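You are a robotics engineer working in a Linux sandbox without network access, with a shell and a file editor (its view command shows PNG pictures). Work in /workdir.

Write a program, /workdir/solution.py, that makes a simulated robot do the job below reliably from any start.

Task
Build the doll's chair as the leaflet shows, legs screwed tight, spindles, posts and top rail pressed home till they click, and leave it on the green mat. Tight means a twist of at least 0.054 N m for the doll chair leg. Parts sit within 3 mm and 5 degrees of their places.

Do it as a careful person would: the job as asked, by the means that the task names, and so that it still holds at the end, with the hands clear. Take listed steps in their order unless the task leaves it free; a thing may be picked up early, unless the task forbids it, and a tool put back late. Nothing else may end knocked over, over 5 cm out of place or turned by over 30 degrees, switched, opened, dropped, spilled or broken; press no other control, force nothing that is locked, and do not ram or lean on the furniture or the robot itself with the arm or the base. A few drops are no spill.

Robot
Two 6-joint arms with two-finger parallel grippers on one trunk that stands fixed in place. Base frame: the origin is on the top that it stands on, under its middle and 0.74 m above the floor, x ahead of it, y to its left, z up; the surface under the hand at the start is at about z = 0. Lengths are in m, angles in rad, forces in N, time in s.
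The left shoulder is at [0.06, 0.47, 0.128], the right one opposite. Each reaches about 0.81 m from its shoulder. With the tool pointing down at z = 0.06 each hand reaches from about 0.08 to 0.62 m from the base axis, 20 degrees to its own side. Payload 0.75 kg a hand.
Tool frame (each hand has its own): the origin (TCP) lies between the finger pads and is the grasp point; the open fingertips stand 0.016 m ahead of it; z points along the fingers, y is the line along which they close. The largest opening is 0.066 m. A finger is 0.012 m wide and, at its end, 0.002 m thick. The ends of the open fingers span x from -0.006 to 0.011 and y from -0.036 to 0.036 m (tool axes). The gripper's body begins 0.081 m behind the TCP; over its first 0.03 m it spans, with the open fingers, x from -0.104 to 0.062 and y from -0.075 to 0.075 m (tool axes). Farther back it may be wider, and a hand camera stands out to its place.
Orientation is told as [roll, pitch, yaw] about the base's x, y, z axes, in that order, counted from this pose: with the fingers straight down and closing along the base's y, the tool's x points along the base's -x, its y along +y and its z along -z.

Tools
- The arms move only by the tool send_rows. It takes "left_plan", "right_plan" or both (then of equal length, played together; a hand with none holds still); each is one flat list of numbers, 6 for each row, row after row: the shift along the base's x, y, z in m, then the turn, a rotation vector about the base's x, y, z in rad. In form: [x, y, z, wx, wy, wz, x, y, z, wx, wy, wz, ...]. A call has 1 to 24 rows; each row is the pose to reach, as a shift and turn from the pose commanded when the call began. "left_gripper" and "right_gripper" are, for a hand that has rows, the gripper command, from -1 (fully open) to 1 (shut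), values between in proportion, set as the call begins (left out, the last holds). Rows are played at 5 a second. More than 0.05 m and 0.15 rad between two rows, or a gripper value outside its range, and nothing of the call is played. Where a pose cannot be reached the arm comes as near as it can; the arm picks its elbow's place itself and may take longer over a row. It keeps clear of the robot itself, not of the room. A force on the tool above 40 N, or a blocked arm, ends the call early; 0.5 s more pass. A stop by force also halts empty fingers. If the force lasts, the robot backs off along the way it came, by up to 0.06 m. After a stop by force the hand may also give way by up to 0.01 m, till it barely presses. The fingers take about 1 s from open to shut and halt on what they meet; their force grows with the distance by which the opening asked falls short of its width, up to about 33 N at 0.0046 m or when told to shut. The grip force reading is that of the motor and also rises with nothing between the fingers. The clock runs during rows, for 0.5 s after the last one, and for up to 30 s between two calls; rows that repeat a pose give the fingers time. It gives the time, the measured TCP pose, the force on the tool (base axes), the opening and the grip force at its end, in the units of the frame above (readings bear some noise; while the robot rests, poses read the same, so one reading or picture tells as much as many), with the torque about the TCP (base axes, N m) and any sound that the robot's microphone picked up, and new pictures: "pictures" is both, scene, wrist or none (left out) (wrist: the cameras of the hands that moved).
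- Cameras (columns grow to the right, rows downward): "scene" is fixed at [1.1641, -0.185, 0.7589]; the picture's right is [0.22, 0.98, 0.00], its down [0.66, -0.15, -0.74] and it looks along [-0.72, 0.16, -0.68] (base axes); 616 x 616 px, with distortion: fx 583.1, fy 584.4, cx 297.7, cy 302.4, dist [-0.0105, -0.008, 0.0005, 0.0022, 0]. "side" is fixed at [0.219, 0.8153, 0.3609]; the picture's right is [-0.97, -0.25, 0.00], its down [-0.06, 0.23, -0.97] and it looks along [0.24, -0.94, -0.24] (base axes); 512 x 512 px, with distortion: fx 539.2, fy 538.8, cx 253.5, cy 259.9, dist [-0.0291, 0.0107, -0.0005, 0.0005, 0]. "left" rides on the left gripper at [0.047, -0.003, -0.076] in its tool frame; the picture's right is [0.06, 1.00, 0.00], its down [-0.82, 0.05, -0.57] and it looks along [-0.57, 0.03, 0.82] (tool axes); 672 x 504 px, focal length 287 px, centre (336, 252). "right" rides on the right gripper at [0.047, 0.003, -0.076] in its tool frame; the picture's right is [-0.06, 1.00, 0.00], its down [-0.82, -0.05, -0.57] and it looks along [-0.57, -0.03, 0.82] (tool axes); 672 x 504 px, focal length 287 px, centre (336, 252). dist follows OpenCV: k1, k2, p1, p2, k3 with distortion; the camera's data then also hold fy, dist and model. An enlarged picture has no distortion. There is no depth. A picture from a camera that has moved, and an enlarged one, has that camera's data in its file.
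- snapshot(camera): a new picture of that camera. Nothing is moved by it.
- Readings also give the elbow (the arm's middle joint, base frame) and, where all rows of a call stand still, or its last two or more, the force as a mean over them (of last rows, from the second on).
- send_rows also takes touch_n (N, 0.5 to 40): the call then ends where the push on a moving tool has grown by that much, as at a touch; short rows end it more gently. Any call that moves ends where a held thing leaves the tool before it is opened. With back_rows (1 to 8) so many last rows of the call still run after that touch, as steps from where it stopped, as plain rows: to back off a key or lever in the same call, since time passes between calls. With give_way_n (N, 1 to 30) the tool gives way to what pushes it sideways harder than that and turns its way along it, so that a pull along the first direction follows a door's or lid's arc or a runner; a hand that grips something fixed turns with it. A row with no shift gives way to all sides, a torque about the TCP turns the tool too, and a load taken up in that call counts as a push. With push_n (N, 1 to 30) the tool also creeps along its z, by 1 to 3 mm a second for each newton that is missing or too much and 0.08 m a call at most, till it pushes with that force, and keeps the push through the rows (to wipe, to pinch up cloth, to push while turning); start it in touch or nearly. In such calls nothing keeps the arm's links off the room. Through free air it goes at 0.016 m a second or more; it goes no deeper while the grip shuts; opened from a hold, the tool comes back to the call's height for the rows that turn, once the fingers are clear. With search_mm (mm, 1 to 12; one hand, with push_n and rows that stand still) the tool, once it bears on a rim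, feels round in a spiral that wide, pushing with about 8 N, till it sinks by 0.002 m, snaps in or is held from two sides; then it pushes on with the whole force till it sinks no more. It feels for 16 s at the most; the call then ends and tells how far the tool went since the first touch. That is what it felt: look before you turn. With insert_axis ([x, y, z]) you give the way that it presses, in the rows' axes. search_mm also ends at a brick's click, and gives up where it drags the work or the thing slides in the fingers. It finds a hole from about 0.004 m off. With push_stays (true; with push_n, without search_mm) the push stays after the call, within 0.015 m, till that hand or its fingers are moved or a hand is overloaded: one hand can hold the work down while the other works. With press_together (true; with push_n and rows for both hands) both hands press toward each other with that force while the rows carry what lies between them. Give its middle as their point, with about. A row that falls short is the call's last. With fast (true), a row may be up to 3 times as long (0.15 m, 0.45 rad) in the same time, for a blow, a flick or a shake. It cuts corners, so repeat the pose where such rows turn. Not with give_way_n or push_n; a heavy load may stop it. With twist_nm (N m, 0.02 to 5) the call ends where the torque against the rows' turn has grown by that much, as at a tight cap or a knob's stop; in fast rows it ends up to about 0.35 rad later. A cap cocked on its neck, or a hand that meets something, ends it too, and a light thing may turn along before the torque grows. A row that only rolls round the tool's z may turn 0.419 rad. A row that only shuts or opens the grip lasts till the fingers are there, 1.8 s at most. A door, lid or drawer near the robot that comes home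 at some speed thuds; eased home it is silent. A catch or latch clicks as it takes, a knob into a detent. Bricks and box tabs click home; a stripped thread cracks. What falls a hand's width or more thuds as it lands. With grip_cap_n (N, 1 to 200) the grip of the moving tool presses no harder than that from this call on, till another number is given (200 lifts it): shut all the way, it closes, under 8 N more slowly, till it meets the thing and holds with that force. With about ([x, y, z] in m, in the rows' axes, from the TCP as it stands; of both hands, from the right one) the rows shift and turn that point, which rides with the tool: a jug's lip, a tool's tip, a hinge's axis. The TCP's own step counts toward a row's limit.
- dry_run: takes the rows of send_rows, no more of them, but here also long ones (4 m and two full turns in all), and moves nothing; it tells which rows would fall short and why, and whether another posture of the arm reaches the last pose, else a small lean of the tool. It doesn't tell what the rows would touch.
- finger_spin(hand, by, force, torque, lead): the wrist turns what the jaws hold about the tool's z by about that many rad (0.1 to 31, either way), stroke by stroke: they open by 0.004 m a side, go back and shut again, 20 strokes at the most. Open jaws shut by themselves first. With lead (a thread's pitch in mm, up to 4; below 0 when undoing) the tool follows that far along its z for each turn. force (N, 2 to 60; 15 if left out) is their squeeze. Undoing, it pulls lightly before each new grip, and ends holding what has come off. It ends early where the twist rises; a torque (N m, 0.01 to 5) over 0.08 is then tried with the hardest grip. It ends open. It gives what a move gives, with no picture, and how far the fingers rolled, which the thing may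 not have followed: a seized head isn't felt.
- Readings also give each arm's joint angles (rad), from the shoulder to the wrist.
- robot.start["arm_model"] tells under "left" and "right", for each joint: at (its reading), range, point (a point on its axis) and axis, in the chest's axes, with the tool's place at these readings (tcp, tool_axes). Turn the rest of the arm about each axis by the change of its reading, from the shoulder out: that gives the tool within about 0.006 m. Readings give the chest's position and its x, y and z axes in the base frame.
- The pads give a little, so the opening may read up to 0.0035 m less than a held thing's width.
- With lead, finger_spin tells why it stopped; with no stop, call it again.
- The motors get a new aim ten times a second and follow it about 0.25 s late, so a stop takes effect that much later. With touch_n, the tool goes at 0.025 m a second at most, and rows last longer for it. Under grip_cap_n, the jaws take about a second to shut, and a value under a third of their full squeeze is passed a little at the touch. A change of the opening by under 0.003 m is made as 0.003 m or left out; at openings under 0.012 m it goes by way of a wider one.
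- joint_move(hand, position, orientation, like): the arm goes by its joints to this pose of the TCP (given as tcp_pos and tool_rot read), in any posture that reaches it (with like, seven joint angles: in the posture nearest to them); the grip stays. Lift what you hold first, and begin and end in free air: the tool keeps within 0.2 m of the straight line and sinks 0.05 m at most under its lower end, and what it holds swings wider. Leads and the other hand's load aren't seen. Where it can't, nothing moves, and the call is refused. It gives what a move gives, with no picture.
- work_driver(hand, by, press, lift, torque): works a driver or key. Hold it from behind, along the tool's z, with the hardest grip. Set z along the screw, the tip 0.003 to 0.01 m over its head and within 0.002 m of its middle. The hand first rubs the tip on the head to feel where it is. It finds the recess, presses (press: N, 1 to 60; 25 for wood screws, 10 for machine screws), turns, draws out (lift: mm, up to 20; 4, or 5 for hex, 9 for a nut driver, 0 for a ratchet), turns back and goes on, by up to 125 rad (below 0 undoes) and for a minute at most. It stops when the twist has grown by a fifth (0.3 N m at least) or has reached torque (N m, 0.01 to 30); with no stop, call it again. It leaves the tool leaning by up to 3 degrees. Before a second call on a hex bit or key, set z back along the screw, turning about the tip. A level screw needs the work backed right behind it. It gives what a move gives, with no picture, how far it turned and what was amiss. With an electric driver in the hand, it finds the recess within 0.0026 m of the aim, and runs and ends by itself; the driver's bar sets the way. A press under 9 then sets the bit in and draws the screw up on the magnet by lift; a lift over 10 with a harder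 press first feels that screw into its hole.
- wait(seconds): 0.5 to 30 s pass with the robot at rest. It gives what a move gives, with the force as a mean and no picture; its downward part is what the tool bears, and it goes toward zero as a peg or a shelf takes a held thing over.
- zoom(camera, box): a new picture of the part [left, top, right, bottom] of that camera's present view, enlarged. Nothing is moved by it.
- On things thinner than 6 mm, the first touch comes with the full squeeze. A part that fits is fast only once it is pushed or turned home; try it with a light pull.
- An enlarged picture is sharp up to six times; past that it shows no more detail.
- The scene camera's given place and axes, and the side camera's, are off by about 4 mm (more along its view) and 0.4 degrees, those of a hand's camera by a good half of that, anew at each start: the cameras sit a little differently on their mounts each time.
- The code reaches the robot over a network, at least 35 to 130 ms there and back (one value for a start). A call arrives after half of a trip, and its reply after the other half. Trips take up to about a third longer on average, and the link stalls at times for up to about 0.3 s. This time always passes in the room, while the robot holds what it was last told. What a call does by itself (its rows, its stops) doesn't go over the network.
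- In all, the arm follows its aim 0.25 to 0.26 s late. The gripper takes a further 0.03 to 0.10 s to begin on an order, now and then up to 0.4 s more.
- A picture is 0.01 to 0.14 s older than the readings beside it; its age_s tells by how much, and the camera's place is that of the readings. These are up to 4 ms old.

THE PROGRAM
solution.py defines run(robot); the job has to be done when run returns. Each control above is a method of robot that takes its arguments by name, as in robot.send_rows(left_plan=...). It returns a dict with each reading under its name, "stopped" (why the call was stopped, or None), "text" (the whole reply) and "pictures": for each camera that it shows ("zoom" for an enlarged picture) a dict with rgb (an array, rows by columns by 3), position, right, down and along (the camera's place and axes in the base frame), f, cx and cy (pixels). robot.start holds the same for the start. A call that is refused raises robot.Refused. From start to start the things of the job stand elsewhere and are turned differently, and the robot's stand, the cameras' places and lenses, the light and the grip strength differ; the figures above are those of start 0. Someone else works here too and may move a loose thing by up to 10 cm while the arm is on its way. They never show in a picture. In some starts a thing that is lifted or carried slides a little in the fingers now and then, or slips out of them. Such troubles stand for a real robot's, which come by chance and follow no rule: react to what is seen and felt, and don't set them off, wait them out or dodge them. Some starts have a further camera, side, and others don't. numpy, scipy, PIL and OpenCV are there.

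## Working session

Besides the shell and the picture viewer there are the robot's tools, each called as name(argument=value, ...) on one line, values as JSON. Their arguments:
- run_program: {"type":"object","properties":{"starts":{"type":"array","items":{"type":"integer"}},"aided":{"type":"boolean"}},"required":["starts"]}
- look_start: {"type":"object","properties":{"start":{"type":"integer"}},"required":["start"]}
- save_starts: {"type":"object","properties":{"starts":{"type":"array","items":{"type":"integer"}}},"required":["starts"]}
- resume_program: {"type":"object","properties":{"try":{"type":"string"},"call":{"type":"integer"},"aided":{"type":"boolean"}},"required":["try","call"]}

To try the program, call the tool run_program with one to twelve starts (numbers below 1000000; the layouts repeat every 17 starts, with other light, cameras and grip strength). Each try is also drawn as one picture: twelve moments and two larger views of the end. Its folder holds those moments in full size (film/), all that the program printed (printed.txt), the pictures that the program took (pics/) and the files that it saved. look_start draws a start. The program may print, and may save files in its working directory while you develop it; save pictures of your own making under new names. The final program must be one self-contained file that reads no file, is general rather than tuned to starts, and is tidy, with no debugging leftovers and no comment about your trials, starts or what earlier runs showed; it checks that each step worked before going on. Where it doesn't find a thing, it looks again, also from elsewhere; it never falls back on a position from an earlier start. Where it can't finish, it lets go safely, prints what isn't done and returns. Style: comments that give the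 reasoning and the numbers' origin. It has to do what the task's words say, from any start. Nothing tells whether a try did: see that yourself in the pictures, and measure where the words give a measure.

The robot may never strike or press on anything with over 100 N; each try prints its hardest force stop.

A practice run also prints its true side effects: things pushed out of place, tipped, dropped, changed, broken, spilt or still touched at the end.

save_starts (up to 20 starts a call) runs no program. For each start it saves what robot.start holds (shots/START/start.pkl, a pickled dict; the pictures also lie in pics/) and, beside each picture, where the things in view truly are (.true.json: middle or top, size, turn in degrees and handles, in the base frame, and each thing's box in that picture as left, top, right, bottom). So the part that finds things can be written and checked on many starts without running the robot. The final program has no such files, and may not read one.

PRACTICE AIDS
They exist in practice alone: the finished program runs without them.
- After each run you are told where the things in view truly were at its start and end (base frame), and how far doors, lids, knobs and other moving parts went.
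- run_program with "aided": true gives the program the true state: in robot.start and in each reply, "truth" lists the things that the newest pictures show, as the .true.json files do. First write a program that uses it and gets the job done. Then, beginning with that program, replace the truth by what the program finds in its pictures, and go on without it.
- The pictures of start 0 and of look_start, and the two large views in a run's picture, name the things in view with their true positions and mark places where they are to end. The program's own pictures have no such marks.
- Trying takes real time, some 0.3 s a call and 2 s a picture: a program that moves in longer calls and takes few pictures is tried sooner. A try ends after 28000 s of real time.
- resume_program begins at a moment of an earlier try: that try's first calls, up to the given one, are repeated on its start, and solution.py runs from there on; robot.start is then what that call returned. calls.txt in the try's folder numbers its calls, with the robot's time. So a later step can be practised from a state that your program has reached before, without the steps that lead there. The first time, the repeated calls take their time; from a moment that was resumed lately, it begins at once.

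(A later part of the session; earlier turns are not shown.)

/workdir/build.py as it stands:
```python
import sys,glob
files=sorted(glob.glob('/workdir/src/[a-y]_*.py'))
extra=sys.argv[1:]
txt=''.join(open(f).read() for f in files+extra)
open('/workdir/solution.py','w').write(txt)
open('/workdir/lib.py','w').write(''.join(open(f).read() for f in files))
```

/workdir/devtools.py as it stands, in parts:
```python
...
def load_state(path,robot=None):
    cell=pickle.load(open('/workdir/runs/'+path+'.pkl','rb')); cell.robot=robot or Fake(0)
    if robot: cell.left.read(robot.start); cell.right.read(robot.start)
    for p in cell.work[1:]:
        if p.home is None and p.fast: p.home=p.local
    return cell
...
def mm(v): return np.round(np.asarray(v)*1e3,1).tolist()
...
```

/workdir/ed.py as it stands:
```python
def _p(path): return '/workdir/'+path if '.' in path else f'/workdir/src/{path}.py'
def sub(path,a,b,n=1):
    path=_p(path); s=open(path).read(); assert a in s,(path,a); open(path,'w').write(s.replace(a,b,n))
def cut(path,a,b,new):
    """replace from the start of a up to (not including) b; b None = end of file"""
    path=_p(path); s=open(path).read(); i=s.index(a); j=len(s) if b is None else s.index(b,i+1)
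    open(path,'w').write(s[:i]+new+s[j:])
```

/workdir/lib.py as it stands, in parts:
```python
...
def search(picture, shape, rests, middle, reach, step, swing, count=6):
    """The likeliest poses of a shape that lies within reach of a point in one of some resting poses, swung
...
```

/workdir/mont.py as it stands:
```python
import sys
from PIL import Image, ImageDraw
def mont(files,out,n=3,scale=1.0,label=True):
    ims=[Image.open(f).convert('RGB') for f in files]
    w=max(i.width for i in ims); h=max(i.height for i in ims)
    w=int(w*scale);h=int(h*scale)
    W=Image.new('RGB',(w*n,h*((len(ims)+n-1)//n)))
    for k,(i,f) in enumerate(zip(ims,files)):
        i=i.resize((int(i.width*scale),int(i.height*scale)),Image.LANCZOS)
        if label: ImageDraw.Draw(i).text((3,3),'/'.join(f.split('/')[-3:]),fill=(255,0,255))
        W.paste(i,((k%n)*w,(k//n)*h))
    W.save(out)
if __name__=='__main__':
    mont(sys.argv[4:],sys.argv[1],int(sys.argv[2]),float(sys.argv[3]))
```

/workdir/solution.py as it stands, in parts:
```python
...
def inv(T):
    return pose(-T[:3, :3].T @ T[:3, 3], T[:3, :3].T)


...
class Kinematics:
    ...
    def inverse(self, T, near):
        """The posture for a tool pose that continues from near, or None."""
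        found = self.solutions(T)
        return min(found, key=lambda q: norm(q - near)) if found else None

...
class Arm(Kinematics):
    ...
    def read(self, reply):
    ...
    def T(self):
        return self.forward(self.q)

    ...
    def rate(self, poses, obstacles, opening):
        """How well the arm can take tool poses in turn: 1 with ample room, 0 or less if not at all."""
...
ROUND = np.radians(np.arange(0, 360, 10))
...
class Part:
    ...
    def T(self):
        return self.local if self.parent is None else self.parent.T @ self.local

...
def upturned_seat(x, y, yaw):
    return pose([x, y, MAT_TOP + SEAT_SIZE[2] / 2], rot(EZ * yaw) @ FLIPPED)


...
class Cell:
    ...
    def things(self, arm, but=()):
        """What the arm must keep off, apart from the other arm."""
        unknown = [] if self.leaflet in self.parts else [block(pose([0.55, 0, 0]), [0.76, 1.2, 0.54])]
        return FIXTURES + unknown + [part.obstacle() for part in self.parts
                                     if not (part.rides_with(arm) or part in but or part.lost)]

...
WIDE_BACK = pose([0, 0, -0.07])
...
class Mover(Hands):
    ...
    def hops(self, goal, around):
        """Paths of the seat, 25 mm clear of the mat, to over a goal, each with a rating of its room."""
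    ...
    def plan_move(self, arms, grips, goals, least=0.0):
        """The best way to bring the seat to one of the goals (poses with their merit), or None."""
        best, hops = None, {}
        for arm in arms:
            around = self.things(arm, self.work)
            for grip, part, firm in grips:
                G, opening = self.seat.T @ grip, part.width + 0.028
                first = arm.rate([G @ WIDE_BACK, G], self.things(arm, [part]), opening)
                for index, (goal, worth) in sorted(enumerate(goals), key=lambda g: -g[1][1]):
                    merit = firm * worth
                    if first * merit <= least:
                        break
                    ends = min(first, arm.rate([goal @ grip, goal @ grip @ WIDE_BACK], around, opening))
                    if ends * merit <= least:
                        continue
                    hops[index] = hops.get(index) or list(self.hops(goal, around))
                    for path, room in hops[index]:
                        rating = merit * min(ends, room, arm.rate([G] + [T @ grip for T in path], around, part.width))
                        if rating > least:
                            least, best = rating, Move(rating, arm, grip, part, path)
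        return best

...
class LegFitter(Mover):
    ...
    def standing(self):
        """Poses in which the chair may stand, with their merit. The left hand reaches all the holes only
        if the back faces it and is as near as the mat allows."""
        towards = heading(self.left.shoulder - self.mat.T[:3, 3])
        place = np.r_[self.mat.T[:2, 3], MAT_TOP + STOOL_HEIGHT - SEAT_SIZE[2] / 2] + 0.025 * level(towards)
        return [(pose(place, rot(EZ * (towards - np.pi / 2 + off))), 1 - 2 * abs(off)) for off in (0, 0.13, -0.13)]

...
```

```bash
cd /workdir; cat > /tmp/p.py <<'E'
from ed import *
sub('j_work','''        """The best way to bring the seat to one of the goals (poses with their merit), or None."""''',
'''        """The best way to bring the seat to one of the goals (poses with their merit), or None. A hand that
        holds it already may start from however tight a spot."""''')
sub('j_work','''            around = self.things(arm, self.work)
''','''            around, held = self.things(arm, self.work), self.seat.parent is arm
''')
sub('j_work','''                first = arm.rate([G @ WIDE_BACK, G], self.things(arm, [part]), opening)''','''                first = 1 if held else arm.rate([G @ WIDE_BACK, G], self.things(arm, [part]), opening)''')
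sub('j_work','''                        rating = merit * min(ends, room, arm.rate([G] + [T @ grip for T in path], around, part.width))
''','''                        way = [G] + [T @ grip for T in path]
                        rating = merit * min(ends, room, arm.rate(way[3 * held:], around, part.width))
''')
E
PYTHONPATH=. python3 /tmp/p.py; python3 build.py; cp old/solution_041.py solution.py; cat > /tmp/a.py <<'E'
import sys; sys.path.insert(0,'/workdir')
from devtools import *
c=load_state('046_start90/s0707'); arm=c.left
print(arm.low.round(2),arm.high.round(2),arm.q.round(2),mm(arm.T[:3,3]))
goals=[(upturned_seat(*c.mat.T[:2,3],y),.5) for y in ROUND]+c.standing()
m=c.plan_move([arm],[(inv(c.seat.local),Seat,1)],goals); print(m and (m.rating,m.path[-1][2,2]))
grip=inv(c.seat.local); around=c.things(arm,c.work)
for goal,w in c.standing():
    print('ends',arm.rate([goal@grip,goal@grip@WIDE_BACK],around,.05))
    for path,room in c.hops(goal,around):
        Q=[arm.inverse(T@grip,arm.q) for T in path]
        print(round(room,2),[None if q is None else round(arm.room(q),2) for q in Q],[round(arm.rate([T@grip],around,.022),2) for T in path])
E
python3 /tmp/a.py
```

```text
[-2.99 -1.76  0.42 -2.99  0.2  -2.99] [2.99 1.16 3.05 2.99 2.14 2.99] [-0.74  1.11  0.59 -1.5   1.58  0.05] [359.0, -70.8, 154.1]
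(0.5230779264914704, 1.0)
ends 0.5930132511725157
1.0 [0.05, 0.06, 0.06, 0.05, 0.05, 0.05, 0.04, 0.04, 0.06, 0.08, 0.11, 0.13, 0.02, 0.07] [0.56, 0.57, 0.57, 0.57, 0.56, 0.56, 0.55, 0.55, 0.57, 0.61, 0.64, 0.66, 0.52, 0.59]
1.0 [0.05, 0.08, 0.1, 0.11, 0.12, 0.12, 0.11, 0.11, 0.13, 0.15, 0.15, -0.02, 0.02, 0.07] [0.56, 0.6, 0.62, 0.64, 0.65, 0.65, 0.64, 0.64, 0.66, 0.68, 0.69, -9.0, 0.52, 0.59]
ends 0.7931371132098892
1.0 [0.05, 0.06, 0.07, 0.08, 0.09, 0.11, 0.13, 0.15, 0.18, 0.23, 0.26, 0.28, 0.18, 0.23] [0.56, 0.57, 0.58, 0.6, 0.62, 0.64, 0.66, 0.68, 0.73, 0.79, 0.83, 0.86, 0.72, 0.79]
1.0 [0.05, 0.09, 0.12, 0.15, 0.18, 0.2, 0.22, 0.23, 0.26, 0.3, 0.12, -0.13, 0.18, 0.23] [0.56, 0.61, 0.65, 0.69, 0.72, 0.75, 0.77, 0.79, 0.83, 0.87, 0.65, -9.0, 0.72, 0.79]
ends -9.0
1.0 [0.05, 0.05, 0.04, 0.02, -0.04, None, None, None, None, None, None, None, None, None] [0.56, 0.57, 0.56, 0.52, -9.0, -9.0, -9.0, -9.0, -9.0, -9.0, -9.0, -9.0, -9.0, -9.0]
1.0 [0.05, 0.07, 0.07, 0.07, 0.05, 0.02, -0.02, -0.07, -0.11, None, None, None, None, None] [0.56, 0.59, 0.59, 0.58, 0.56, 0.52, -9.0, -9.0, -9.0, -9.0, -9.0, -9.0, -9.0, -9.0]
```

```bash
cd /workdir; for d in runs/046_start*; do [ -f $d/notes.txt ] && echo -n "${d#runs/046_start}:$(grep -c -E '>>.*(snap|click)' $d/notes.txt)/$(grep -c ' prove ' $d/notes.txt) "; done; echo; python3 t7.py '046_*' | cut -c1-220 | head -40
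```

```text
86:8/5 88:8/5 90:8/6 91:8/4 92:8/6 93:8/5 94:8/6 95:8/4 96:8/4 97:8/5 98:8/6 
046_start86 | 
046_start88 | 790 held(a spindle) [-0.3, 2.7, 4.3] [0.63, 0.49, 0.7]; 1149 straighten [0.24]; 1163 straighten [0.26]; 1176 straighten [0.64]
046_start90 | >> 699 send_rows ['stopped in row 4 (left hand): the force on the tool; 699 TROUBLE the left arm stopped in row 4 (left hand): the force; 712 TROUBLE the left arm cannot reach that far ['put_work_down:2; 10
046_start91 | 267 entered(a leg) [-2.3, -2.6, -2.9]
046_start92 | 1025 held(a post) [3.4, -2.3, -1.3] [0.8, 0.65, 0.6]
046_start93 | 
046_start94 | 1139 pick rail [-4.5, 30.0, 0.9, 5.5, 0.5, -2.3] [0.56 0.69]; 1139 TROUBLE the rail needs another grip ['fit_rail:2492', 'fetch
046_start95 | 984 entered(a spindle) [0.8, -1.8, 1.6]; 1157 straighten [0.23]
046_start96 | 783 entered(a spindle) [0.3, -1.5, 0.6]; 1159 entered(a post) [0.9, -1.6, -1.1]; 1197 straighten [0.98]
046_start97 | 1028 entered(a post) [-0.8, -1.4, -1.1]; 1132 straighten [1.0]
046_start98 | >> 731 send_rows ['stopped in row 9 (left hand): the force on the tool; 731 TROUBLE the left arm stopped in row 9 (left hand): the force; 1174 entered(a post) [-1.2, -1.5, 1.1]; 1211 straighten [0.52]; 1223
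```

```bash
cd /workdir; n=$(grep -n "TROUBLE" runs/046_start94/notes.txt | head -1 | cut -d: -f1); sed -n "$((n-7)),$((n+14))p" runs/046_start94/notes.txt | cut -c1-130; rm -f view/a.png; python3 mont.py view/a.png 1 0.6 runs/046_start94/k1139_pick.jpg
```

```text
[1133 1673s] back spindle -0.2 [-0.1, -0.1] [0.71 0.6  0.46]
[1133 1673s] back post -0.2 [0.0, -0.1] [0.76 0.7  0.42]
[1133 1673s] back spindle -0.3 [0.2, 0.2] [0.71 0.62 0.48]
[1133 1673s] back post -0.2 [0.6, -0.1] [0.68 0.73 0.62]
[1135 1678s] match rail scene [-0.2, 0.0, 0.0, 0.0, 0.0, 3.4] [0.82]
[1135 1678s] restage 0.43 [496.9, -411.8, -432.7]
[1139 1691s] pick rail [-4.5, 30.0, 0.9, 5.5, 0.5, -2.3] [0.56 0.69]
[1139 1691s] !! TROUBLE the rail needs another grip ['fit_rail:2492', 'fetch:2014', 'take_up:1995', 'restage:1984', 'pick:1709']
[1142 1691s] == freeing the hands
[1147 1699s] == looking how things stand
[1151 1708s] match seat scene [-0.2, 0.2, 0.0, 0.0, 0.0, 2.3] [0.83]
[1152 1708s] match leaflet scene [0.1, 0.0, 0.0, 0.0, 0.0, -0.1] [0.81]
[1153 1708s] match mat scene [-3.0, -1.9, 0.0, 0.0, 0.0, 1.1] [0.95]
[1154 1708s] match rail scene [-0.3, 0.2, 0.0, 0.0, -0.0, 4.0] [0.79]
[1155 1708s] == fitting the top rail
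[1163 1729s] work [-0.1, -0.2, 0.0, 0.0, 0.0, -3.7] 0.69 0
[1163 1729s] discs 0 [0.0, 0.0, 0.0]
[1163 1729s] back spindle -0.4 [-0.1, -0.1] [0.72 0.8  0.59]
[1163 1729s] back spindle -0.2 [0.1, -0.1] [0.82 0.67 0.54]
[1163 1729s] back spindle -0.2 [0.1, -0.2] [0.81 0.62 0.56]
[1163 1729s] back spindle 0.0 [0.1, -0.3] [0.72 0.63 0.63]
[1163 1729s] back post -0.3 [0.1, 0.1] [0.76 0.79 0.46]
```

View /workdir/view/a.png

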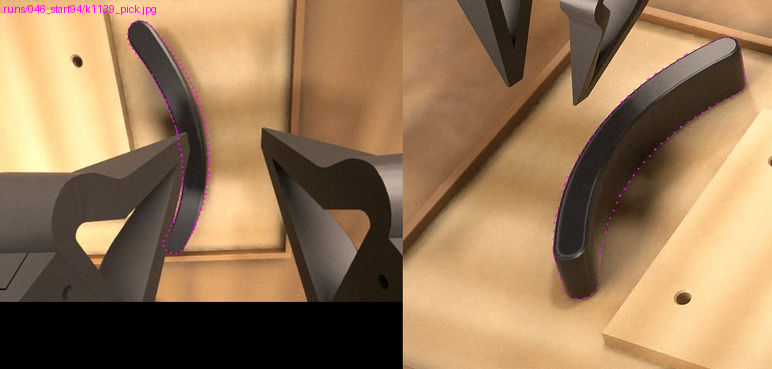

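```bash
cd /workdir; python3 final.py; cp solution.py old/solution_047.py; cp -r src old/src_ctx12b; grep -n -i -E "\bstart [0-9]|trial|earlier run|debug|open\(|pickle|import os|TODO" solution.py; python3 -c "import ast;ast.parse(open('solution.py').read())"
```

```text
unused arg stance given
unused arg camera q
unused arg across grip
2620 lines; 0 over 120, longest 120
792:        def support(trials, width):
793:            gaps = offsets - ((trials - x) @ slopes.T)[..., None]
796:        def best(trials, width, keep):
797:            score = support(trials, width).max(-1) @ votes - 0.5 * (trials ** 2).sum(1)
798:            return trials[np.argsort(-score)[:keep]]
801:        trials = best(np.vstack([x, x + (1.1, 0.15, 0)[stage] * scatter]), widths, 14)
804:            weights = support(trials, width)
807:            trials = x + np.linalg.solve(normal, ((weights * offsets).sum(-1) @ slopes - x)[..., None])[..., 0]
808:        trials = best(trials, np.full(len(widths), 1.2), 1)
809:        hits = support(trials, np.full(len(widths), 2.0))[0].max(-1)
810:        x = trials[0]
```

run_program(starts=[99,100,101,102,103,104,105,107,108,109,110,111])

```text
start 99: the program ran to its end; ended at 1718 s after 1146 calls; force stops 0; side effects: none; picture: runs/047_start99/film.png
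truly, at the start (base frame, m): green mat top [0.424, -0.069, 0.005], turned 136.0 degrees; doll chair seat middle [0.424, -0.069, 0.016], turned 136.0 degrees; doll chair leg middle [0.71, -0.213, 0.074], turned 144.0 degrees; doll chair leg middle [0.637, -0.161, 0.074], turned 144.0 degrees; doll chair leg middle [0.666, -0.274, 0.074], turned 144.0 degrees; doll chair leg middle [0.593, -0.221, 0.074], turned 144.0 degrees; corner post middle [0.254, 0.081, 0.069], turned 132.0 degrees; thin spindle middle [0.331, 0.131, 0.069], turned 132.0 degrees; thin spindle middle [0.297, 0.168, 0.069], turned 132.0 degrees; thin spindle middle [0.214, 0.125, 0.069], turned 132.0 degrees; thin spindle middle [0.263, 0.204, 0.069], turned 132.0 degrees; thin spindle middle [0.229, 0.241, 0.069], turned 132.0 degrees; corner post middle [0.173, 0.169, 0.069], turned 132.0 degrees; top rail middle [0.583, -0.309, 0.021], turned -25.0 degrees; spindle tray middle [0.229, 0.139, 0.008], turned 132.0 degrees; leaflet middle [0.152, -0.264, 0.133], turned 144.0 degrees
truly, at the end (base frame, m): green mat top [0.421, -0.07, 0.005], turned 136.0 degrees; doll chair seat middle [0.411, -0.051, 0.141], turned 35.0 degrees; doll chair leg middle [0.486, -0.057, 0.071], turned 25.0 degrees; doll chair leg middle [0.43, 0.012, 0.071], turned -115.0 degrees; doll chair leg middle [0.345, -0.048, 0.071], turned -86.0 degrees; doll chair leg middle [0.391, -0.123, 0.071], turned 47.0 degrees; corner post middle [0.442, 0.016, 0.205], turned 165.0 degrees; thin spindle middle [0.379, -0.006, 0.205], turned 126.0 degrees; thin spindle middle [0.349, -0.036, 0.205], turned 117.0 degrees; thin spindle middle [0.418, 0.012, 0.205], turned 156.0 degrees; thin spindle middle [0.397, 0.005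, 0.205], turned 135.0 degrees; thin spindle middle [0.363, -0.019, 0.205], turned 135.0 degrees; corner post middle [0.337, -0.058, 0.205], turned -95.0 degrees; top rail middle [0.386, -0.015, 0.273], turned 35.0 degrees; leaflet middle [0.152, -0.264, 0.133], turned 144.0 degrees; leg tray middle [0.624, -0.256, 0.008], turned 144.0 degrees
The chair is built and stands on the mat.

start 100: the program ran to its end; ended at 1841 s after 1269 calls; force stops 0; side effects: none; picture: runs/047_start100/film.png
truly, at the start (base frame, m): green mat top [0.414, -0.118, 0.005], turned 144.0 degrees; doll chair seat middle [0.414, -0.118, 0.016], turned 144.0 degrees; doll chair leg middle [0.772, -0.289, 0.074], turned 138.0 degrees; doll chair leg middle [0.706, -0.229, 0.074], turned 138.0 degrees; doll chair leg middle [0.722, -0.345, 0.074], turned 138.0 degrees; doll chair leg middle [0.655, -0.284, 0.074], turned 138.0 degrees; corner post middle [0.26, 0.044, 0.069], turned 129.0 degrees; thin spindle middle [0.34, 0.089, 0.069], turned 129.0 degrees; thin spindle middle [0.308, 0.128, 0.069], turned 129.0 degrees; thin spindle middle [0.222, 0.091, 0.069], turned 129.0 degrees; thin spindle middle [0.277, 0.167, 0.069], turned 129.0 degrees; thin spindle middle [0.245, 0.206, 0.069], turned 129.0 degrees; corner post middle [0.185, 0.137, 0.069], turned 129.0 degrees; top rail middle [0.629, -0.381, 0.021], turned 138.0 degrees; spindle tray middle [0.238, 0.103, 0.008], turned 129.0 degrees; leaflet middle [0.218, -0.323, 0.133], turned 141.0 degrees
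truly, at the end (base frame, m): green mat top [0.41, -0.118, 0.005], turned 144.0 degrees; doll chair seat middle [0.401, -0.097, 0.141], turned 40.0 degrees; doll chair leg middle [0.387, -0.171, 0.071], turned 19.0 degrees; doll chair leg middle [0.335, -0.099, 0.071], turned -17.0 degrees; doll chair leg middle [0.415, -0.033, 0.071], turned 34.0 degrees; doll chair leg middle [0.476, -0.097, 0.071], turned 95.0 degrees; corner post middle [0.427, -0.028, 0.205], turned 162.0 degrees; thin spindle middle [0.403, -0.034, 0.205], turned 148.0 degrees; thin spindle middle [0.366, -0.054, 0.205], turned 130.0 degrees; thin spindle middle [0.383, -0.043, 0.205], turned 132.0 degrees; thin spindle middle [0.351, -0.069, 0.205], turned 133.0 degrees; thin spindle middle [0.339, -0.088, 0.205], turned 130.0 degrees; corner post middle [0.329, -0.11, 0.205], turned -109.0 degrees; top rail middle [0.373, -0.063, 0.273], turned 40.0 degrees; leaflet middle [0.218, -0.323, 0.133], turned 141.0 degrees; leg tray middle [0.648, -0.33, 0.008], turned 138.0 degrees
The chair is built and stands on the mat.

start 101: the program ran to its end; ended at 1802 s after 1180 calls; force stops 0; side effects: none; picture: runs/047_start101/film.png
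truly, at the start (base frame, m): green mat top [0.439, -0.072, 0.005], turned 35.0 degrees; doll chair seat middle [0.439, -0.072, 0.016], turned 35.0 degrees; doll chair leg middle [0.737, -0.239, 0.074], turned 141.0 degrees; doll chair leg middle [0.667, -0.182, 0.074], turned 141.0 degrees; doll chair leg middle [0.69, -0.297, 0.074], turned 141.0 degrees; doll chair leg middle [0.62, -0.24, 0.074], turned 141.0 degrees; corner post middle [0.233, 0.07, 0.069], turned 132.0 degrees; thin spindle middle [0.309, 0.119, 0.069], turned 132.0 degrees; thin spindle middle [0.276, 0.156, 0.069], turned 132.0 degrees; thin spindle middle [0.192, 0.114, 0.069], turned 132.0 degrees; thin spindle middle [0.242, 0.193, 0.069], turned 132.0 degrees; thin spindle middle [0.208, 0.23, 0.069], turned 132.0 degrees; corner post middle [0.152, 0.158, 0.069], turned 132.0 degrees; top rail middle [0.599, -0.338, 0.021], turned 141.0 degrees; leaflet middle [0.29, -0.344, 0.133], turned 130.0 degrees; spindle tray middle [0.207, 0.128, 0.008], turned 132.0 degrees
truly, at the end (base frame, m): green mat top [0.438, -0.072, 0.005], turned 35.0 degrees; doll chair seat middle [0.424, -0.052, 0.141], turned 27.0 degrees; doll chair leg middle [0.452, 0.007, 0.071], turned -171.0 degrees; doll chair leg middle [0.497, -0.069, 0.071], turned 24.0 degrees; doll chair leg middle [0.394, -0.121, 0.071], turned -14.0 degrees; doll chair leg middle [0.359, -0.04, 0.071], turned -18.0 degrees; corner post middle [0.464, 0.009, 0.205], turned 157.0 degrees; thin spindle middle [0.399, -0.003, 0.205], turned 136.0 degrees; thin spindle middle [0.381, -0.015, 0.205], turned 136.0 degrees; thin spindle middle [0.44, 0.009, 0.205], turned 159.0 degrees; thin spindle middle [0.365, -0.03, 0.205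], turned -178.0 degrees; thin spindle middle [0.418, 0.005, 0.205], turned 136.0 degrees; corner post middle [0.35, -0.049, 0.205], turned -103.0 degrees; top rail middle [0.404, -0.013, 0.273], turned 27.0 degrees; leaflet middle [0.29, -0.344, 0.133], turned 130.0 degrees; leg tray middle [0.617, -0.287, 0.008], turned 141.0 degrees
The chair is built and stands on the mat.

start 102: the program ran to its end; ended at 1995 s after 1359 calls; force stops 0; side effects: none; picture: runs/047_start102/film.png
truly, at the start (base frame, m): green mat top [0.434, -0.086, 0.005], turned 139.0 degrees; doll chair seat middle [0.434, -0.086, 0.016], turned 139.0 degrees; doll chair leg middle [0.743, -0.251, 0.074], turned 139.0 degrees; doll chair leg middle [0.675, -0.192, 0.074], turned 139.0 degrees; doll chair leg middle [0.694, -0.308, 0.074], turned 139.0 degrees; doll chair leg middle [0.626, -0.249, 0.074], turned 139.0 degrees; corner post middle [0.261, 0.074, 0.069], turned 145.0 degrees; thin spindle middle [0.325, 0.139, 0.069], turned 145.0 degrees; thin spindle middle [0.284, 0.167, 0.069], turned 145.0 degrees; thin spindle middle [0.212, 0.108, 0.069], turned 145.0 degrees; thin spindle middle [0.243, 0.196, 0.069], turned 145.0 degrees; thin spindle middle [0.202, 0.225, 0.069], turned 145.0 degrees; corner post middle [0.163, 0.142, 0.069], turned 145.0 degrees; top rail middle [0.602, -0.345, 0.021], turned 139.0 degrees; leaflet middle [0.189, -0.297, 0.133], turned 144.0 degrees; spindle tray middle [0.223, 0.124, 0.008], turned 145.0 degrees
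truly, at the end (base frame, m): green mat top [0.432, -0.088, 0.005], turned 138.0 degrees; doll chair seat middle [0.42, -0.068, 0.141], turned 25.0 degrees; doll chair leg middle [0.493, -0.087, 0.071], turned 20.0 degrees; doll chair leg middle [0.45, -0.009, 0.071], turned 26.0 degrees; doll chair leg middle [0.356, -0.053, 0.071], turned -78.0 degrees; doll chair leg middle [0.388, -0.136, 0.071], turned 25.0 degrees; corner post middle [0.463, -0.008, 0.205], turned -141.0 degrees; thin spindle middle [0.397, -0.018, 0.205], turned 146.0 degrees; thin spindle middle [0.379, -0.028, 0.205], turned 147.0 degrees; thin spindle middle [0.439, -0.007, 0.205], turned -176.0 degrees; thin spindle middle [0.362, -0.043, 0.205], turned 139.0 degrees; thin spindle middle [0.417, -0.011, 0.205], turned 157.0 degrees; corner post middle [0.347, -0.062, 0.205], turned -87.0 degrees; top rail middle [0.402, -0.028, 0.273], turned 24.0 degrees; leaflet middle [0.189, -0.297, 0.133], turned 144.0 degrees; leg tray middle [0.62, -0.297, 0.008], turned 139.0 degrees
While fitting a post: the post is not in its place
The chair is built and stands on the mat.

start 103: the program ran to its end; ended at 1998 s after 1281 calls; force stops 0; side effects: none; picture: runs/047_start103/film.png
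truly, at the start (base frame, m): green mat top [0.386, -0.073, 0.005], turned -130.0 degrees; doll chair seat middle [0.386, -0.073, 0.016], turned -130.0 degrees; doll chair leg middle [0.732, -0.221, 0.074], turned 150.0 degrees; doll chair leg middle [0.654, -0.175, 0.074], turned 150.0 degrees; doll chair leg middle [0.694, -0.285, 0.074], turned 150.0 degrees; doll chair leg middle [0.616, -0.24, 0.074], turned 150.0 degrees; corner post middle [0.235, 0.073, 0.069], turned 129.0 degrees; thin spindle middle [0.315, 0.117, 0.069], turned 129.0 degrees; thin spindle middle [0.283, 0.156, 0.069], turned 129.0 degrees; thin spindle middle [0.197, 0.12, 0.069], turned 129.0 degrees; thin spindle middle [0.252, 0.195, 0.069], turned 129.0 degrees; thin spindle middle [0.221, 0.235, 0.069], turned 129.0 degrees; corner post middle [0.16, 0.167, 0.069], turned 129.0 degrees; top rail middle [0.61, -0.339, 0.021], turned 150.0 degrees; leaflet middle [0.174, -0.245, 0.133], turned 136.0 degrees; spindle tray middle [0.213, 0.132, 0.008], turned 129.0 degrees
truly, at the end (base frame, m): green mat top [0.383, -0.075, 0.005], turned -130.0 degrees; doll chair seat middle [0.368, -0.052, 0.141], turned 31.0 degrees; doll chair leg middle [0.343, -0.123, 0.071], turned 22.0 degrees; doll chair leg middle [0.303, -0.045, 0.071], turned -63.0 degrees; doll chair leg middle [0.391, 0.009, 0.071], turned 45.0 degrees; doll chair leg middle [0.442, -0.063, 0.071], turned 44.0 degrees; corner post middle [0.404, 0.011, 0.205], turned 135.0 degrees; thin spindle middle [0.339, -0.005, 0.205], turned 125.0 degrees; thin spindle middle [0.307, -0.034, 0.205], turned 122.0 degrees; thin spindle middle [0.38, 0.009, 0.205], turned 142.0 degrees; thin spindle middle [0.358, 0.004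, 0.205], turned 128.0 degrees; thin spindle middle [0.322, -0.018, 0.205], turned 131.0 degrees; corner post middle [0.294, -0.054, 0.205], turned -119.0 degrees; top rail middle [0.345, -0.015, 0.273], turned 30.0 degrees; leaflet middle [0.174, -0.245, 0.133], turned 136.0 degrees; leg tray middle [0.618, -0.282, 0.008], turned 150.0 degrees
The chair is built and stands on the mat.

start 104: the program ran to its end; ended at 1834 s after 1248 calls; force stops 0; side effects: none; picture: runs/047_start104/film.png
truly, at the start (base frame, m): green mat top [0.411, -0.058, 0.005], turned -37.0 degrees; doll chair seat middle [0.411, -0.058, 0.016], turned -37.0 degrees; doll chair leg middle [0.711, -0.229, 0.074], turned 137.0 degrees; doll chair leg middle [0.645, -0.168, 0.074], turned 137.0 degrees; doll chair leg middle [0.66, -0.284, 0.074], turned 137.0 degrees; doll chair leg middle [0.594, -0.222, 0.074], turned 137.0 degrees; corner post middle [0.246, 0.089, 0.069], turned 130.0 degrees; thin spindle middle [0.325, 0.136, 0.069], turned 130.0 degrees; thin spindle middle [0.293, 0.174, 0.069], turned 130.0 degrees; thin spindle middle [0.208, 0.135, 0.069], turned 130.0 degrees; thin spindle middle [0.26, 0.212, 0.069], turned 130.0 degrees; thin spindle middle [0.228, 0.25, 0.069], turned 130.0 degrees; corner post middle [0.169, 0.181, 0.069], turned 130.0 degrees; top rail middle [0.566, -0.318, 0.021], turned 137.0 degrees; leaflet middle [0.192, -0.284, 0.133], turned 124.0 degrees; spindle tray middle [0.223, 0.148, 0.008], turned 130.0 degrees
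truly, at the end (base frame, m): green mat top [0.409, -0.061, 0.005], turned -37.0 degrees; doll chair seat middle [0.396, -0.038, 0.141], turned 33.0 degrees; doll chair leg middle [0.331, -0.033, 0.071], turned -33.0 degrees; doll chair leg middle [0.374, -0.11, 0.071], turned 75.0 degrees; doll chair leg middle [0.471, -0.047, 0.071], turned 33.0 degrees; doll chair leg middle [0.418, 0.024, 0.071], turned -124.0 degrees; corner post middle [0.323, -0.043, 0.205], turned -128.0 degrees; thin spindle middle [0.366, 0.008, 0.205], turned 129.0 degrees; thin spindle middle [0.336, -0.022, 0.206], turned 142.0 degrees; thin spindle middle [0.406, 0.024, 0.205], turned 143.0 degrees; thin spindle middle [0.385, 0.017, 0.205], turned 133.0 degrees; thin spindle middle [0.35, -0.006, 0.205], turned 143.0 degrees; corner post middle [0.43, 0.027, 0.205], turned 176.0 degrees; top rail middle [0.373, -0.002, 0.273], turned 33.0 degrees; leaflet middle [0.192, -0.284, 0.133], turned 124.0 degrees; leg tray middle [0.586, -0.274, 0.008], turned 137.0 degrees
The chair is built and stands on the mat.

start 105: the program ran to its end; ended at 2095 s after 1420 calls; force stops 0; side effects: none; picture: runs/047_start105/film.png
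truly, at the start (base frame, m): green mat top [0.435, -0.071, 0.005], turned -62.0 degrees; doll chair seat middle [0.435, -0.071, 0.016], turned -62.0 degrees; doll chair leg middle [0.753, -0.268, 0.074], turned 136.0 degrees; doll chair leg middle [0.688, -0.205, 0.074], turned 136.0 degrees; doll chair leg middle [0.701, -0.322, 0.074], turned 136.0 degrees; doll chair leg middle [0.636, -0.259, 0.074], turned 136.0 degrees; corner post middle [0.247, 0.079, 0.069], turned 128.0 degrees; thin spindle middle [0.328, 0.122, 0.069], turned 128.0 degrees; thin spindle middle [0.297, 0.162, 0.069], turned 128.0 degrees; thin spindle middle [0.211, 0.127, 0.069], turned 128.0 degrees; thin spindle middle [0.267, 0.202, 0.069], turned 128.0 degrees; thin spindle middle [0.236, 0.241, 0.069], turned 128.0 degrees; corner post middle [0.174, 0.175, 0.069], turned 128.0 degrees; top rail middle [0.579, -0.38, 0.021], turned 124.0 degrees; leaflet middle [0.168, -0.244, 0.133], turned 126.0 degrees; spindle tray middle [0.227, 0.139, 0.008], turned 128.0 degrees
truly, at the end (base frame, m): green mat top [0.432, -0.074, 0.005], turned -62.0 degrees; doll chair seat middle [0.418, -0.053, 0.141], turned 35.0 degrees; doll chair leg middle [0.353, -0.051, 0.071], turned -57.0 degrees; doll chair leg middle [0.399, -0.126, 0.071], turned 40.0 degrees; doll chair leg middle [0.493, -0.059, 0.071], turned 35.0 degrees; doll chair leg middle [0.437, 0.01, 0.071], turned -173.0 degrees; corner post middle [0.449, 0.013, 0.205], turned 155.0 degrees; thin spindle middle [0.386, -0.009, 0.205], turned 127.0 degrees; thin spindle middle [0.357, -0.04, 0.205], turned 122.0 degrees; thin spindle middle [0.425, 0.009, 0.205], turned 145.0 degrees; thin spindle middle [0.404, 0.002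, 0.205], turned 136.0 degrees; thin spindle middle [0.37, -0.022, 0.205], turned 130.0 degrees; corner post middle [0.345, -0.061, 0.205], turned -95.0 degrees; top rail middle [0.393, -0.018, 0.273], turned 36.0 degrees; leg tray middle [0.625, -0.308, 0.008], turned 136.0 degrees; leaflet middle [0.168, -0.244, 0.133], turned 126.0 degrees
While fitting a spindle: the left arm does not follow
While fitting the top rail: the rail does not go into its hole
The chair is built and stands on the mat.

start 107: the program ran to its end; ended at 1775 s after 1197 calls; force stops 0; side effects: none; picture: runs/047_start107/film.png
truly, at the start (base frame, m): green mat top [0.387, -0.087, 0.005], turned 32.0 degrees; doll chair seat middle [0.387, -0.087, 0.016], turned 32.0 degrees; doll chair leg middle [0.719, -0.229, 0.074], turned 131.0 degrees; doll chair leg middle [0.66, -0.161, 0.074], turned 131.0 degrees; doll chair leg middle [0.662, -0.278, 0.074], turned 131.0 degrees; doll chair leg middle [0.603, -0.21, 0.074], turned 131.0 degrees; corner post middle [0.237, 0.078, 0.069], turned 133.0 degrees; thin spindle middle [0.313, 0.128, 0.069], turned 133.0 degrees; thin spindle middle [0.279, 0.165, 0.069], turned 133.0 degrees; thin spindle middle [0.196, 0.122, 0.069], turned 133.0 degrees; thin spindle middle [0.245, 0.201, 0.069], turned 133.0 degrees; thin spindle middle [0.211, 0.238, 0.069], turned 133.0 degrees; corner post middle [0.155, 0.165, 0.069], turned 133.0 degrees; top rail middle [0.579, -0.316, 0.021], turned 108.0 degrees; leaflet middle [0.166, -0.22, 0.133], turned 135.0 degrees; spindle tray middle [0.211, 0.135, 0.008], turned 133.0 degrees
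truly, at the end (base frame, m): green mat top [0.383, -0.088, 0.005], turned 32.0 degrees; doll chair seat middle [0.372, -0.066, 0.141], turned 30.0 degrees; doll chair leg middle [0.398, -0.006, 0.071], turned -133.0 degrees; doll chair leg middle [0.447, -0.079, 0.071], turned 21.0 degrees; doll chair leg middle [0.346, -0.137, 0.071], turned 42.0 degrees; doll chair leg middle [0.308, -0.057, 0.071], turned -15.0 degrees; corner post middle [0.41, -0.003, 0.206], turned 150.0 degrees; thin spindle middle [0.365, -0.01, 0.205], turned 129.0 degrees; thin spindle middle [0.345, -0.018, 0.205], turned 129.0 degrees; thin spindle middle [0.386, -0.004, 0.205], turned 170.0 degrees; thin spindle middle [0.313, -0.046, 0.205], turned 129.0 degrees; thin spindle middle [0.328, -0.03, 0.205], turned 129.0 degrees; corner post middle [0.299, -0.066, 0.205], turned -106.0 degrees; top rail middle [0.351, -0.028, 0.273], turned 30.0 degrees; leg tray middle [0.591, -0.264, 0.008], turned 131.0 degrees; leaflet middle [0.166, -0.22, 0.133], turned 135.0 degrees
The chair is built and stands on the mat.

start 108: the program ran to its end; ended at 1903 s after 1228 calls; force stops 0; side effects: none; picture: runs/047_start108/film.png
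truly, at the start (base frame, m): green mat top [0.444, -0.053, 0.005], turned 147.0 degrees; doll chair seat middle [0.444, -0.053, 0.016], turned 147.0 degrees; doll chair leg middle [0.73, -0.24, 0.074], turned 132.0 degrees; doll chair leg middle [0.67, -0.173, 0.074], turned 132.0 degrees; doll chair leg middle [0.674, -0.29, 0.074], turned 132.0 degrees; doll chair leg middle [0.614, -0.223, 0.074], turned 132.0 degrees; corner post middle [0.247, 0.076, 0.069], turned 134.0 degrees; thin spindle middle [0.322, 0.128, 0.069], turned 134.0 degrees; thin spindle middle [0.287, 0.164, 0.069], turned 134.0 degrees; thin spindle middle [0.205, 0.119, 0.069], turned 134.0 degrees; thin spindle middle [0.252, 0.199, 0.069], turned 134.0 degrees; thin spindle middle [0.217, 0.235, 0.069], turned 134.0 degrees; corner post middle [0.163, 0.162, 0.069], turned 134.0 degrees; top rail middle [0.578, -0.316, 0.021], turned 132.0 degrees; spindle tray middle [0.219, 0.133, 0.008], turned 134.0 degrees; green mat middle [0.444, -0.053, 0.003], turned 147.0 degrees
truly, at the end (base frame, m): green mat top [0.442, -0.055, 0.005], turned 147.0 degrees; doll chair seat middle [0.422, -0.037, 0.141], turned 28.0 degrees; doll chair leg middle [0.449, 0.023, 0.071], turned -136.0 degrees; doll chair leg middle [0.357, -0.026, 0.071], turned -68.0 degrees; doll chair leg middle [0.394, -0.107, 0.071], turned 28.0 degrees; doll chair leg middle [0.496, -0.051, 0.071], turned 28.0 degrees; corner post middle [0.461, 0.026, 0.205], turned 164.0 degrees; thin spindle middle [0.396, 0.011, 0.205], turned 137.0 degrees; thin spindle middle [0.363, -0.016, 0.205], turned 138.0 degrees; thin spindle middle [0.436, 0.025, 0.205], turned -179.0 degrees; thin spindle middle [0.415, 0.02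, 0.205], turned 136.0 degrees; thin spindle middle [0.378, 0.0, 0.205], turned 139.0 degrees; corner post middle [0.349, -0.036, 0.205], turned -92.0 degrees; top rail middle [0.401, 0.002, 0.273], turned 29.0 degrees; leaflet middle [0.19, -0.293, 0.133], turned 148.0 degrees; leg tray middle [0.606, -0.273, 0.008], turned 133.0 degrees
The chair is built and stands on the mat.

start 109: the program ran to its end; ended at 1747 s after 1197 calls; force stops 0; side effects: none; picture: runs/047_start109/film.png
truly, at the start (base frame, m): green mat top [0.409, -0.084, 0.005], turned 131.0 degrees; doll chair seat middle [0.409, -0.084, 0.016], turned 131.0 degrees; doll chair leg middle [0.751, -0.271, 0.074], turned 121.0 degrees; doll chair leg middle [0.704, -0.194, 0.074], turned 121.0 degrees; doll chair leg middle [0.687, -0.31, 0.074], turned 121.0 degrees; doll chair leg middle [0.64, -0.233, 0.074], turned 121.0 degrees; corner post middle [0.255, 0.076, 0.069], turned 138.0 degrees; thin spindle middle [0.326, 0.133, 0.069], turned 138.0 degrees; thin spindle middle [0.289, 0.167, 0.069], turned 138.0 degrees; thin spindle middle [0.21, 0.116, 0.069], turned 138.0 degrees; thin spindle middle [0.252, 0.2, 0.069], turned 138.0 degrees; thin spindle middle [0.214, 0.233, 0.069], turned 138.0 degrees; corner post middle [0.166, 0.156, 0.069], turned 138.0 degrees; top rail middle [0.576, -0.322, 0.021], turned 106.0 degrees; spindle tray middle [0.224, 0.131, 0.008], turned 138.0 degrees; leaflet middle [0.153, -0.264, 0.133], turned 145.0 degrees
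truly, at the end (base frame, m): green mat top [0.407, -0.085, 0.005], turned 131.0 degrees; doll chair seat middle [0.399, -0.065, 0.141], turned 32.0 degrees; doll chair leg middle [0.474, -0.075, 0.071], turned 29.0 degrees; doll chair leg middle [0.422, -0.003, 0.071], turned -138.0 degrees; doll chair leg middle [0.334, -0.059, 0.071], turned -58.0 degrees; doll chair leg middle [0.375, -0.136, 0.071], turned 33.0 degrees; corner post middle [0.326, -0.069, 0.205], turned -129.0 degrees; thin spindle middle [0.37, -0.018, 0.205], turned 132.0 degrees; thin spindle middle [0.339, -0.048, 0.205], turned 132.0 degrees; thin spindle middle [0.41, -0.003, 0.205], turned 163.0 degrees; thin spindle middle [0.389, -0.009, 0.205], turned 143.0 degrees; thin spindle middle [0.353, -0.031, 0.205], turned 153.0 degrees; corner post middle [0.434, 0.0, 0.205], turned 165.0 degrees; top rail middle [0.376, -0.028, 0.273], turned 32.0 degrees; leg tray middle [0.623, -0.287, 0.008], turned 121.0 degrees; leaflet middle [0.153, -0.264, 0.133], turned 145.0 degrees
The chair is built and stands on the mat.

start 110: the program ran to its end; ended at 2067 s after 1310 calls; force stops 0; side effects: none; picture: runs/047_start110/film.png
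truly, at the start (base frame, m): green mat top [0.462, -0.083, 0.005], turned -46.0 degrees; doll chair seat middle [0.462, -0.083, 0.016], turned -46.0 degrees; doll chair leg middle [0.756, -0.259, 0.074], turned 143.0 degrees; doll chair leg middle [0.684, -0.204, 0.074], turned 143.0 degrees; doll chair leg middle [0.711, -0.318, 0.074], turned 143.0 degrees; doll chair leg middle [0.639, -0.264, 0.074], turned 143.0 degrees; corner post middle [0.23, 0.086, 0.069], turned 129.0 degrees; thin spindle middle [0.309, 0.131, 0.069], turned 129.0 degrees; thin spindle middle [0.278, 0.17, 0.069], turned 129.0 degrees; thin spindle middle [0.192, 0.133, 0.069], turned 129.0 degrees; thin spindle middle [0.247, 0.209, 0.069], turned 129.0 degrees; thin spindle middle [0.216, 0.248, 0.069], turned 129.0 degrees; corner post middle [0.155, 0.18, 0.069], turned 129.0 degrees; top rail middle [0.621, -0.362, 0.021], turned 143.0 degrees; leaflet middle [0.176, -0.278, 0.133], turned 143.0 degrees; spindle tray middle [0.208, 0.146, 0.008], turned 129.0 degrees
truly, at the end (base frame, m): green mat top [0.459, -0.083, 0.005], turned -46.0 degrees; doll chair seat middle [0.442, -0.064, 0.141], turned 36.0 degrees; doll chair leg middle [0.377, -0.063, 0.071], turned -103.0 degrees; doll chair leg middle [0.424, -0.137, 0.071], turned 97.0 degrees; doll chair leg middle [0.518, -0.069, 0.071], turned 35.0 degrees; doll chair leg middle [0.46, -0.001, 0.071], turned 157.0 degrees; corner post middle [0.472, 0.003, 0.205], turned 157.0 degrees; thin spindle middle [0.394, -0.034, 0.205], turned 137.0 degrees; thin spindle middle [0.381, -0.052, 0.205], turned 128.0 degrees; thin spindle middle [0.448, -0.002, 0.205], turned -177.0 degrees; thin spindle middle [0.41, -0.02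, 0.205], turned 140.0 degrees; thin spindle middle [0.428, -0.009, 0.205], turned 138.0 degrees; corner post middle [0.369, -0.073, 0.205], turned -92.0 degrees; top rail middle [0.417, -0.03, 0.273], turned 36.0 degrees; leaflet middle [0.176, -0.278, 0.133], turned 143.0 degrees; leg tray middle [0.635, -0.309, 0.008], turned 143.0 degrees
The chair is built and stands on the mat.

start 111: the program ran to its end; ended at 1751 s after 1201 calls; force stops 0; side effects: none; picture: runs/047_start111/film.png
truly, at the start (base frame, m): green mat top [0.458, -0.073, 0.005], turned 42.0 degrees; doll chair seat middle [0.458, -0.073, 0.016], turned 42.0 degrees; doll chair leg middle [0.725, -0.231, 0.074], turned 149.0 degrees; doll chair leg middle [0.648, -0.184, 0.074], turned 149.0 degrees; doll chair leg middle [0.686, -0.295, 0.074], turned 149.0 degrees; doll chair leg middle [0.609, -0.248, 0.074], turned 149.0 degrees; corner post middle [0.23, 0.094, 0.069], turned 123.0 degrees; thin spindle middle [0.314, 0.129, 0.069], turned 123.0 degrees; thin spindle middle [0.287, 0.171, 0.069], turned 123.0 degrees; thin spindle middle [0.198, 0.144, 0.069], turned 123.0 degrees; thin spindle middle [0.26, 0.214, 0.069], turned 123.0 degrees; thin spindle middle [0.233, 0.256, 0.069], turned 123.0 degrees; corner post middle [0.165, 0.195, 0.069], turned 123.0 degrees; top rail middle [0.601, -0.347, 0.021], turned 149.0 degrees; leaflet middle [0.18, -0.265, 0.133], turned 136.0 degrees; spindle tray middle [0.214, 0.155, 0.008], turned 123.0 degrees
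truly, at the end (base frame, m): green mat top [0.456, -0.074, 0.005], turned 42.0 degrees; doll chair seat middle [0.438, -0.057, 0.141], turned 36.0 degrees; doll chair leg middle [0.456, 0.006, 0.071], turned 166.0 degrees; doll chair leg middle [0.513, -0.061, 0.071], turned 57.0 degrees; doll chair leg middle [0.419, -0.13, 0.071], turned 17.0 degrees; doll chair leg middle [0.372, -0.055, 0.071], turned 122.0 degrees; corner post middle [0.468, 0.01, 0.205], turned 156.0 degrees; thin spindle middle [0.376, -0.044, 0.205], turned 137.0 degrees; thin spindle middle [0.424, -0.002, 0.205], turned 128.0 degrees; thin spindle middle [0.444, 0.006, 0.205], turned 146.0 degrees; thin spindle middle [0.406, -0.012, 0.205], turned 122.0 degrees; thin spindle middle [0.39, -0.027, 0.205], turned 122.0 degrees; corner post middle [0.365, -0.065, 0.205], turned -105.0 degrees; top rail middle [0.412, -0.022, 0.273], turned 36.0 degrees; leaflet middle [0.18, -0.265, 0.133], turned 136.0 degrees; leg tray middle [0.609, -0.292, 0.008], turned 149.0 degrees
The chair is built and stands on the mat.
```

```bash
cd /workdir; ls runs/047_start102 runs/047_start102/film; ls runs/047_start102/pics | wc -l; ls runs/047_start102/pics | tail -4; tail -3 runs/047_start102/calls.txt; cmp solution.py old/solution_047.py
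```

```text
runs/047_start102:
calls.txt
film
film.png
pics
printed.txt
solution.py

runs/047_start102/film:
00_0s.png
01_36s.png
02_117s.png
03_186s.png
04_291s.png
05_447s.png
06_680s.png
07_836s.png
08_1032s.png
09_1274s.png
10_1751s.png
11_1995s.png
544
994_zoom.json
994_zoom.png
995_zoom.json
995_zoom.png
1357 1994.6 s send_rows
1358 1994.7 s zoom
1359 1994.8 s zoom
```

View /workdir/runs/047_start102/film.png

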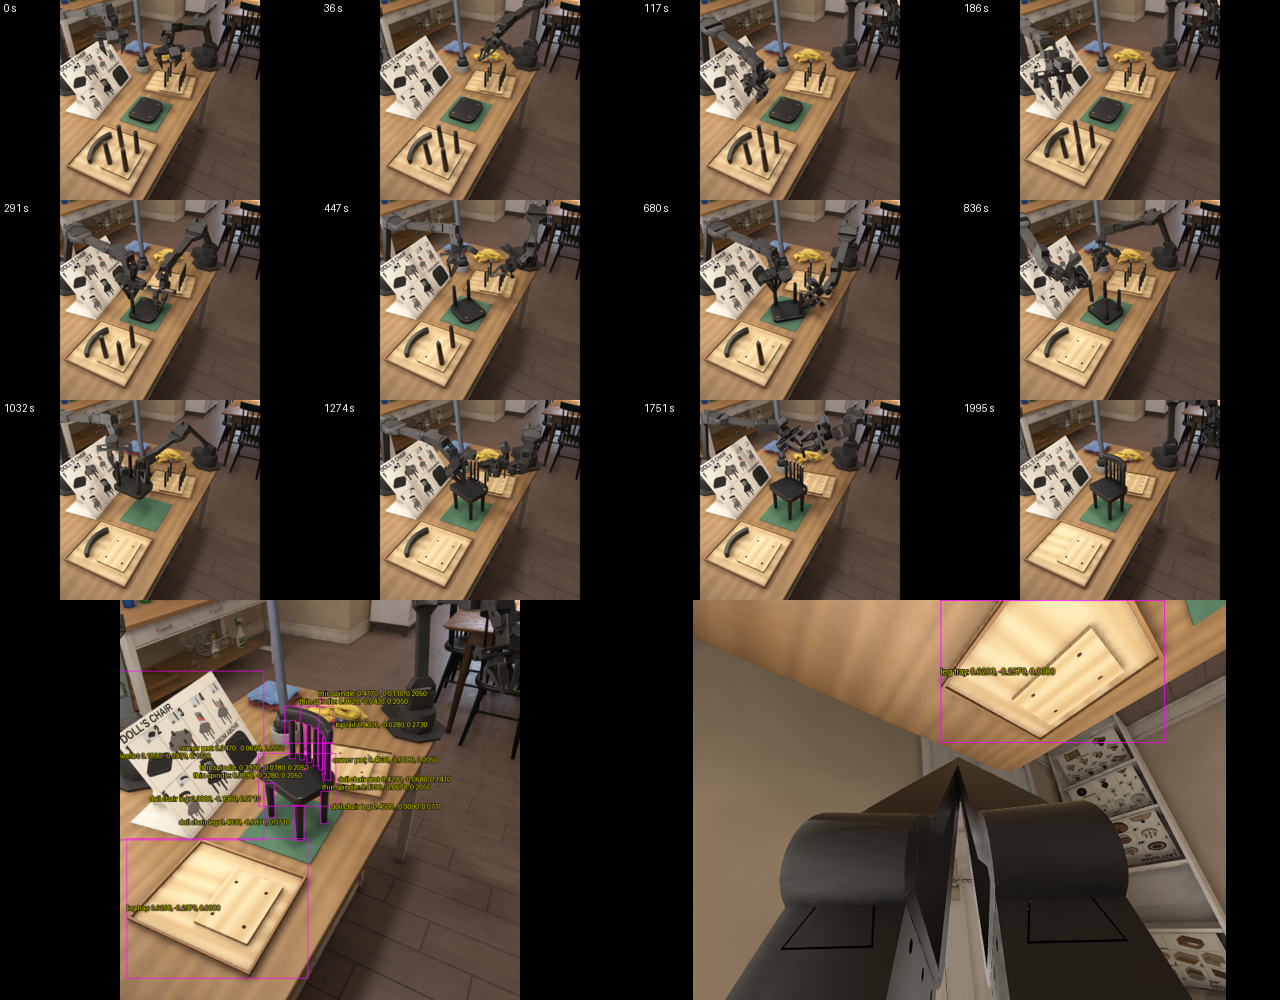

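```bash
cd /workdir; grep -n -E "joint_move" runs/047_start102/calls.txt | cut -d: -f2; grep -n -E "joint_move" runs/047_start105/calls.txt | cut -d: -f2; python3 - <<'E'
import glob,json,re
for s in (102,):
    calls=[l.split() for l in open(f'runs/047_start{s}/calls.txt')]
    pics=sorted(glob.glob(f'runs/047_start{s}/pics/*.png'),key=lambda f:int(re.search(r'pics/(\d+)',f)[1]))
    print(len(pics),[p.split('/')[-1] for p in pics[-110:]][::1][:60])
    print(open(pics[-1].replace('.png','.json')).read()[:400])
E
```

```text
1 0.8 s joint_move
4 9.7 s joint_move
1152 1651.8 s joint_move
1155 1656.0 s joint_move
1 0.8 s joint_move
5 12.3 s joint_move
743 1109.7 s joint_move
745 1111.8 s joint_move
1279 1854.3 s joint_move
1281 1857.1 s joint_move
272 ['910_zoom.png', '923_zoom.png', '924_zoom.png', '925_zoom.png', '945_zoom.png', '948_zoom.png', '949_zoom.png', '959_zoom.png', '960_zoom.png', '961_zoom.png', '978_zoom.png', '979_zoom.png', '980_zoom.png', '993_zoom.png', '994_zoom.png', '995_zoom.png', '1014_zoom.png', '1016_zoom.png', '1017_zoom.png', '1029_zoom.png', '1030_zoom.png', '1031_zoom.png', '1038_zoom.png', '1039_zoom.png', '1040_zoom.png', '1052_zoom.png', '1053_zoom.png', '1054_zoom.png', '1077_zoom.png', '1079_zoom.png', '1080_zoom.png', '1091_zoom.png', '1092_zoom.png', '1093_zoom.png', '1100_zoom.png', '1101_zoom.png', '1102_zoom.png', '1113_zoom.png', '1114_zoom.png', '1115_zoom.png', '1133_zoom.png', '1137_zoom.png', '1138_zoom.png', '1149_zoom.png', '1150_zoom.png', '1151_zoom.png', '1164_zoom.png', '1165_zoom.png', '1166_zoom.png', '1168_zoom.png', '1169_zoom.png', '1170_zoom.png', '1171_zoom.png', '1172_zoom.png', '1179_zoom.png', '1180_zoom.png', '1181_zoom.png', '1193_zoom.png', '1194_zoom.png', '1195_zoom.png']
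{"position": [1.1882, -0.2614, 0.704], "right": [0.2924, 0.9563, 0.0], "down": [0.5951, -0.1819, -0.7828], "along": [-0.7486, 0.2289, -0.6223], "f": 1529.3, "cx": 373.0, "cy": 396.7, "age_s": 0.068}
```

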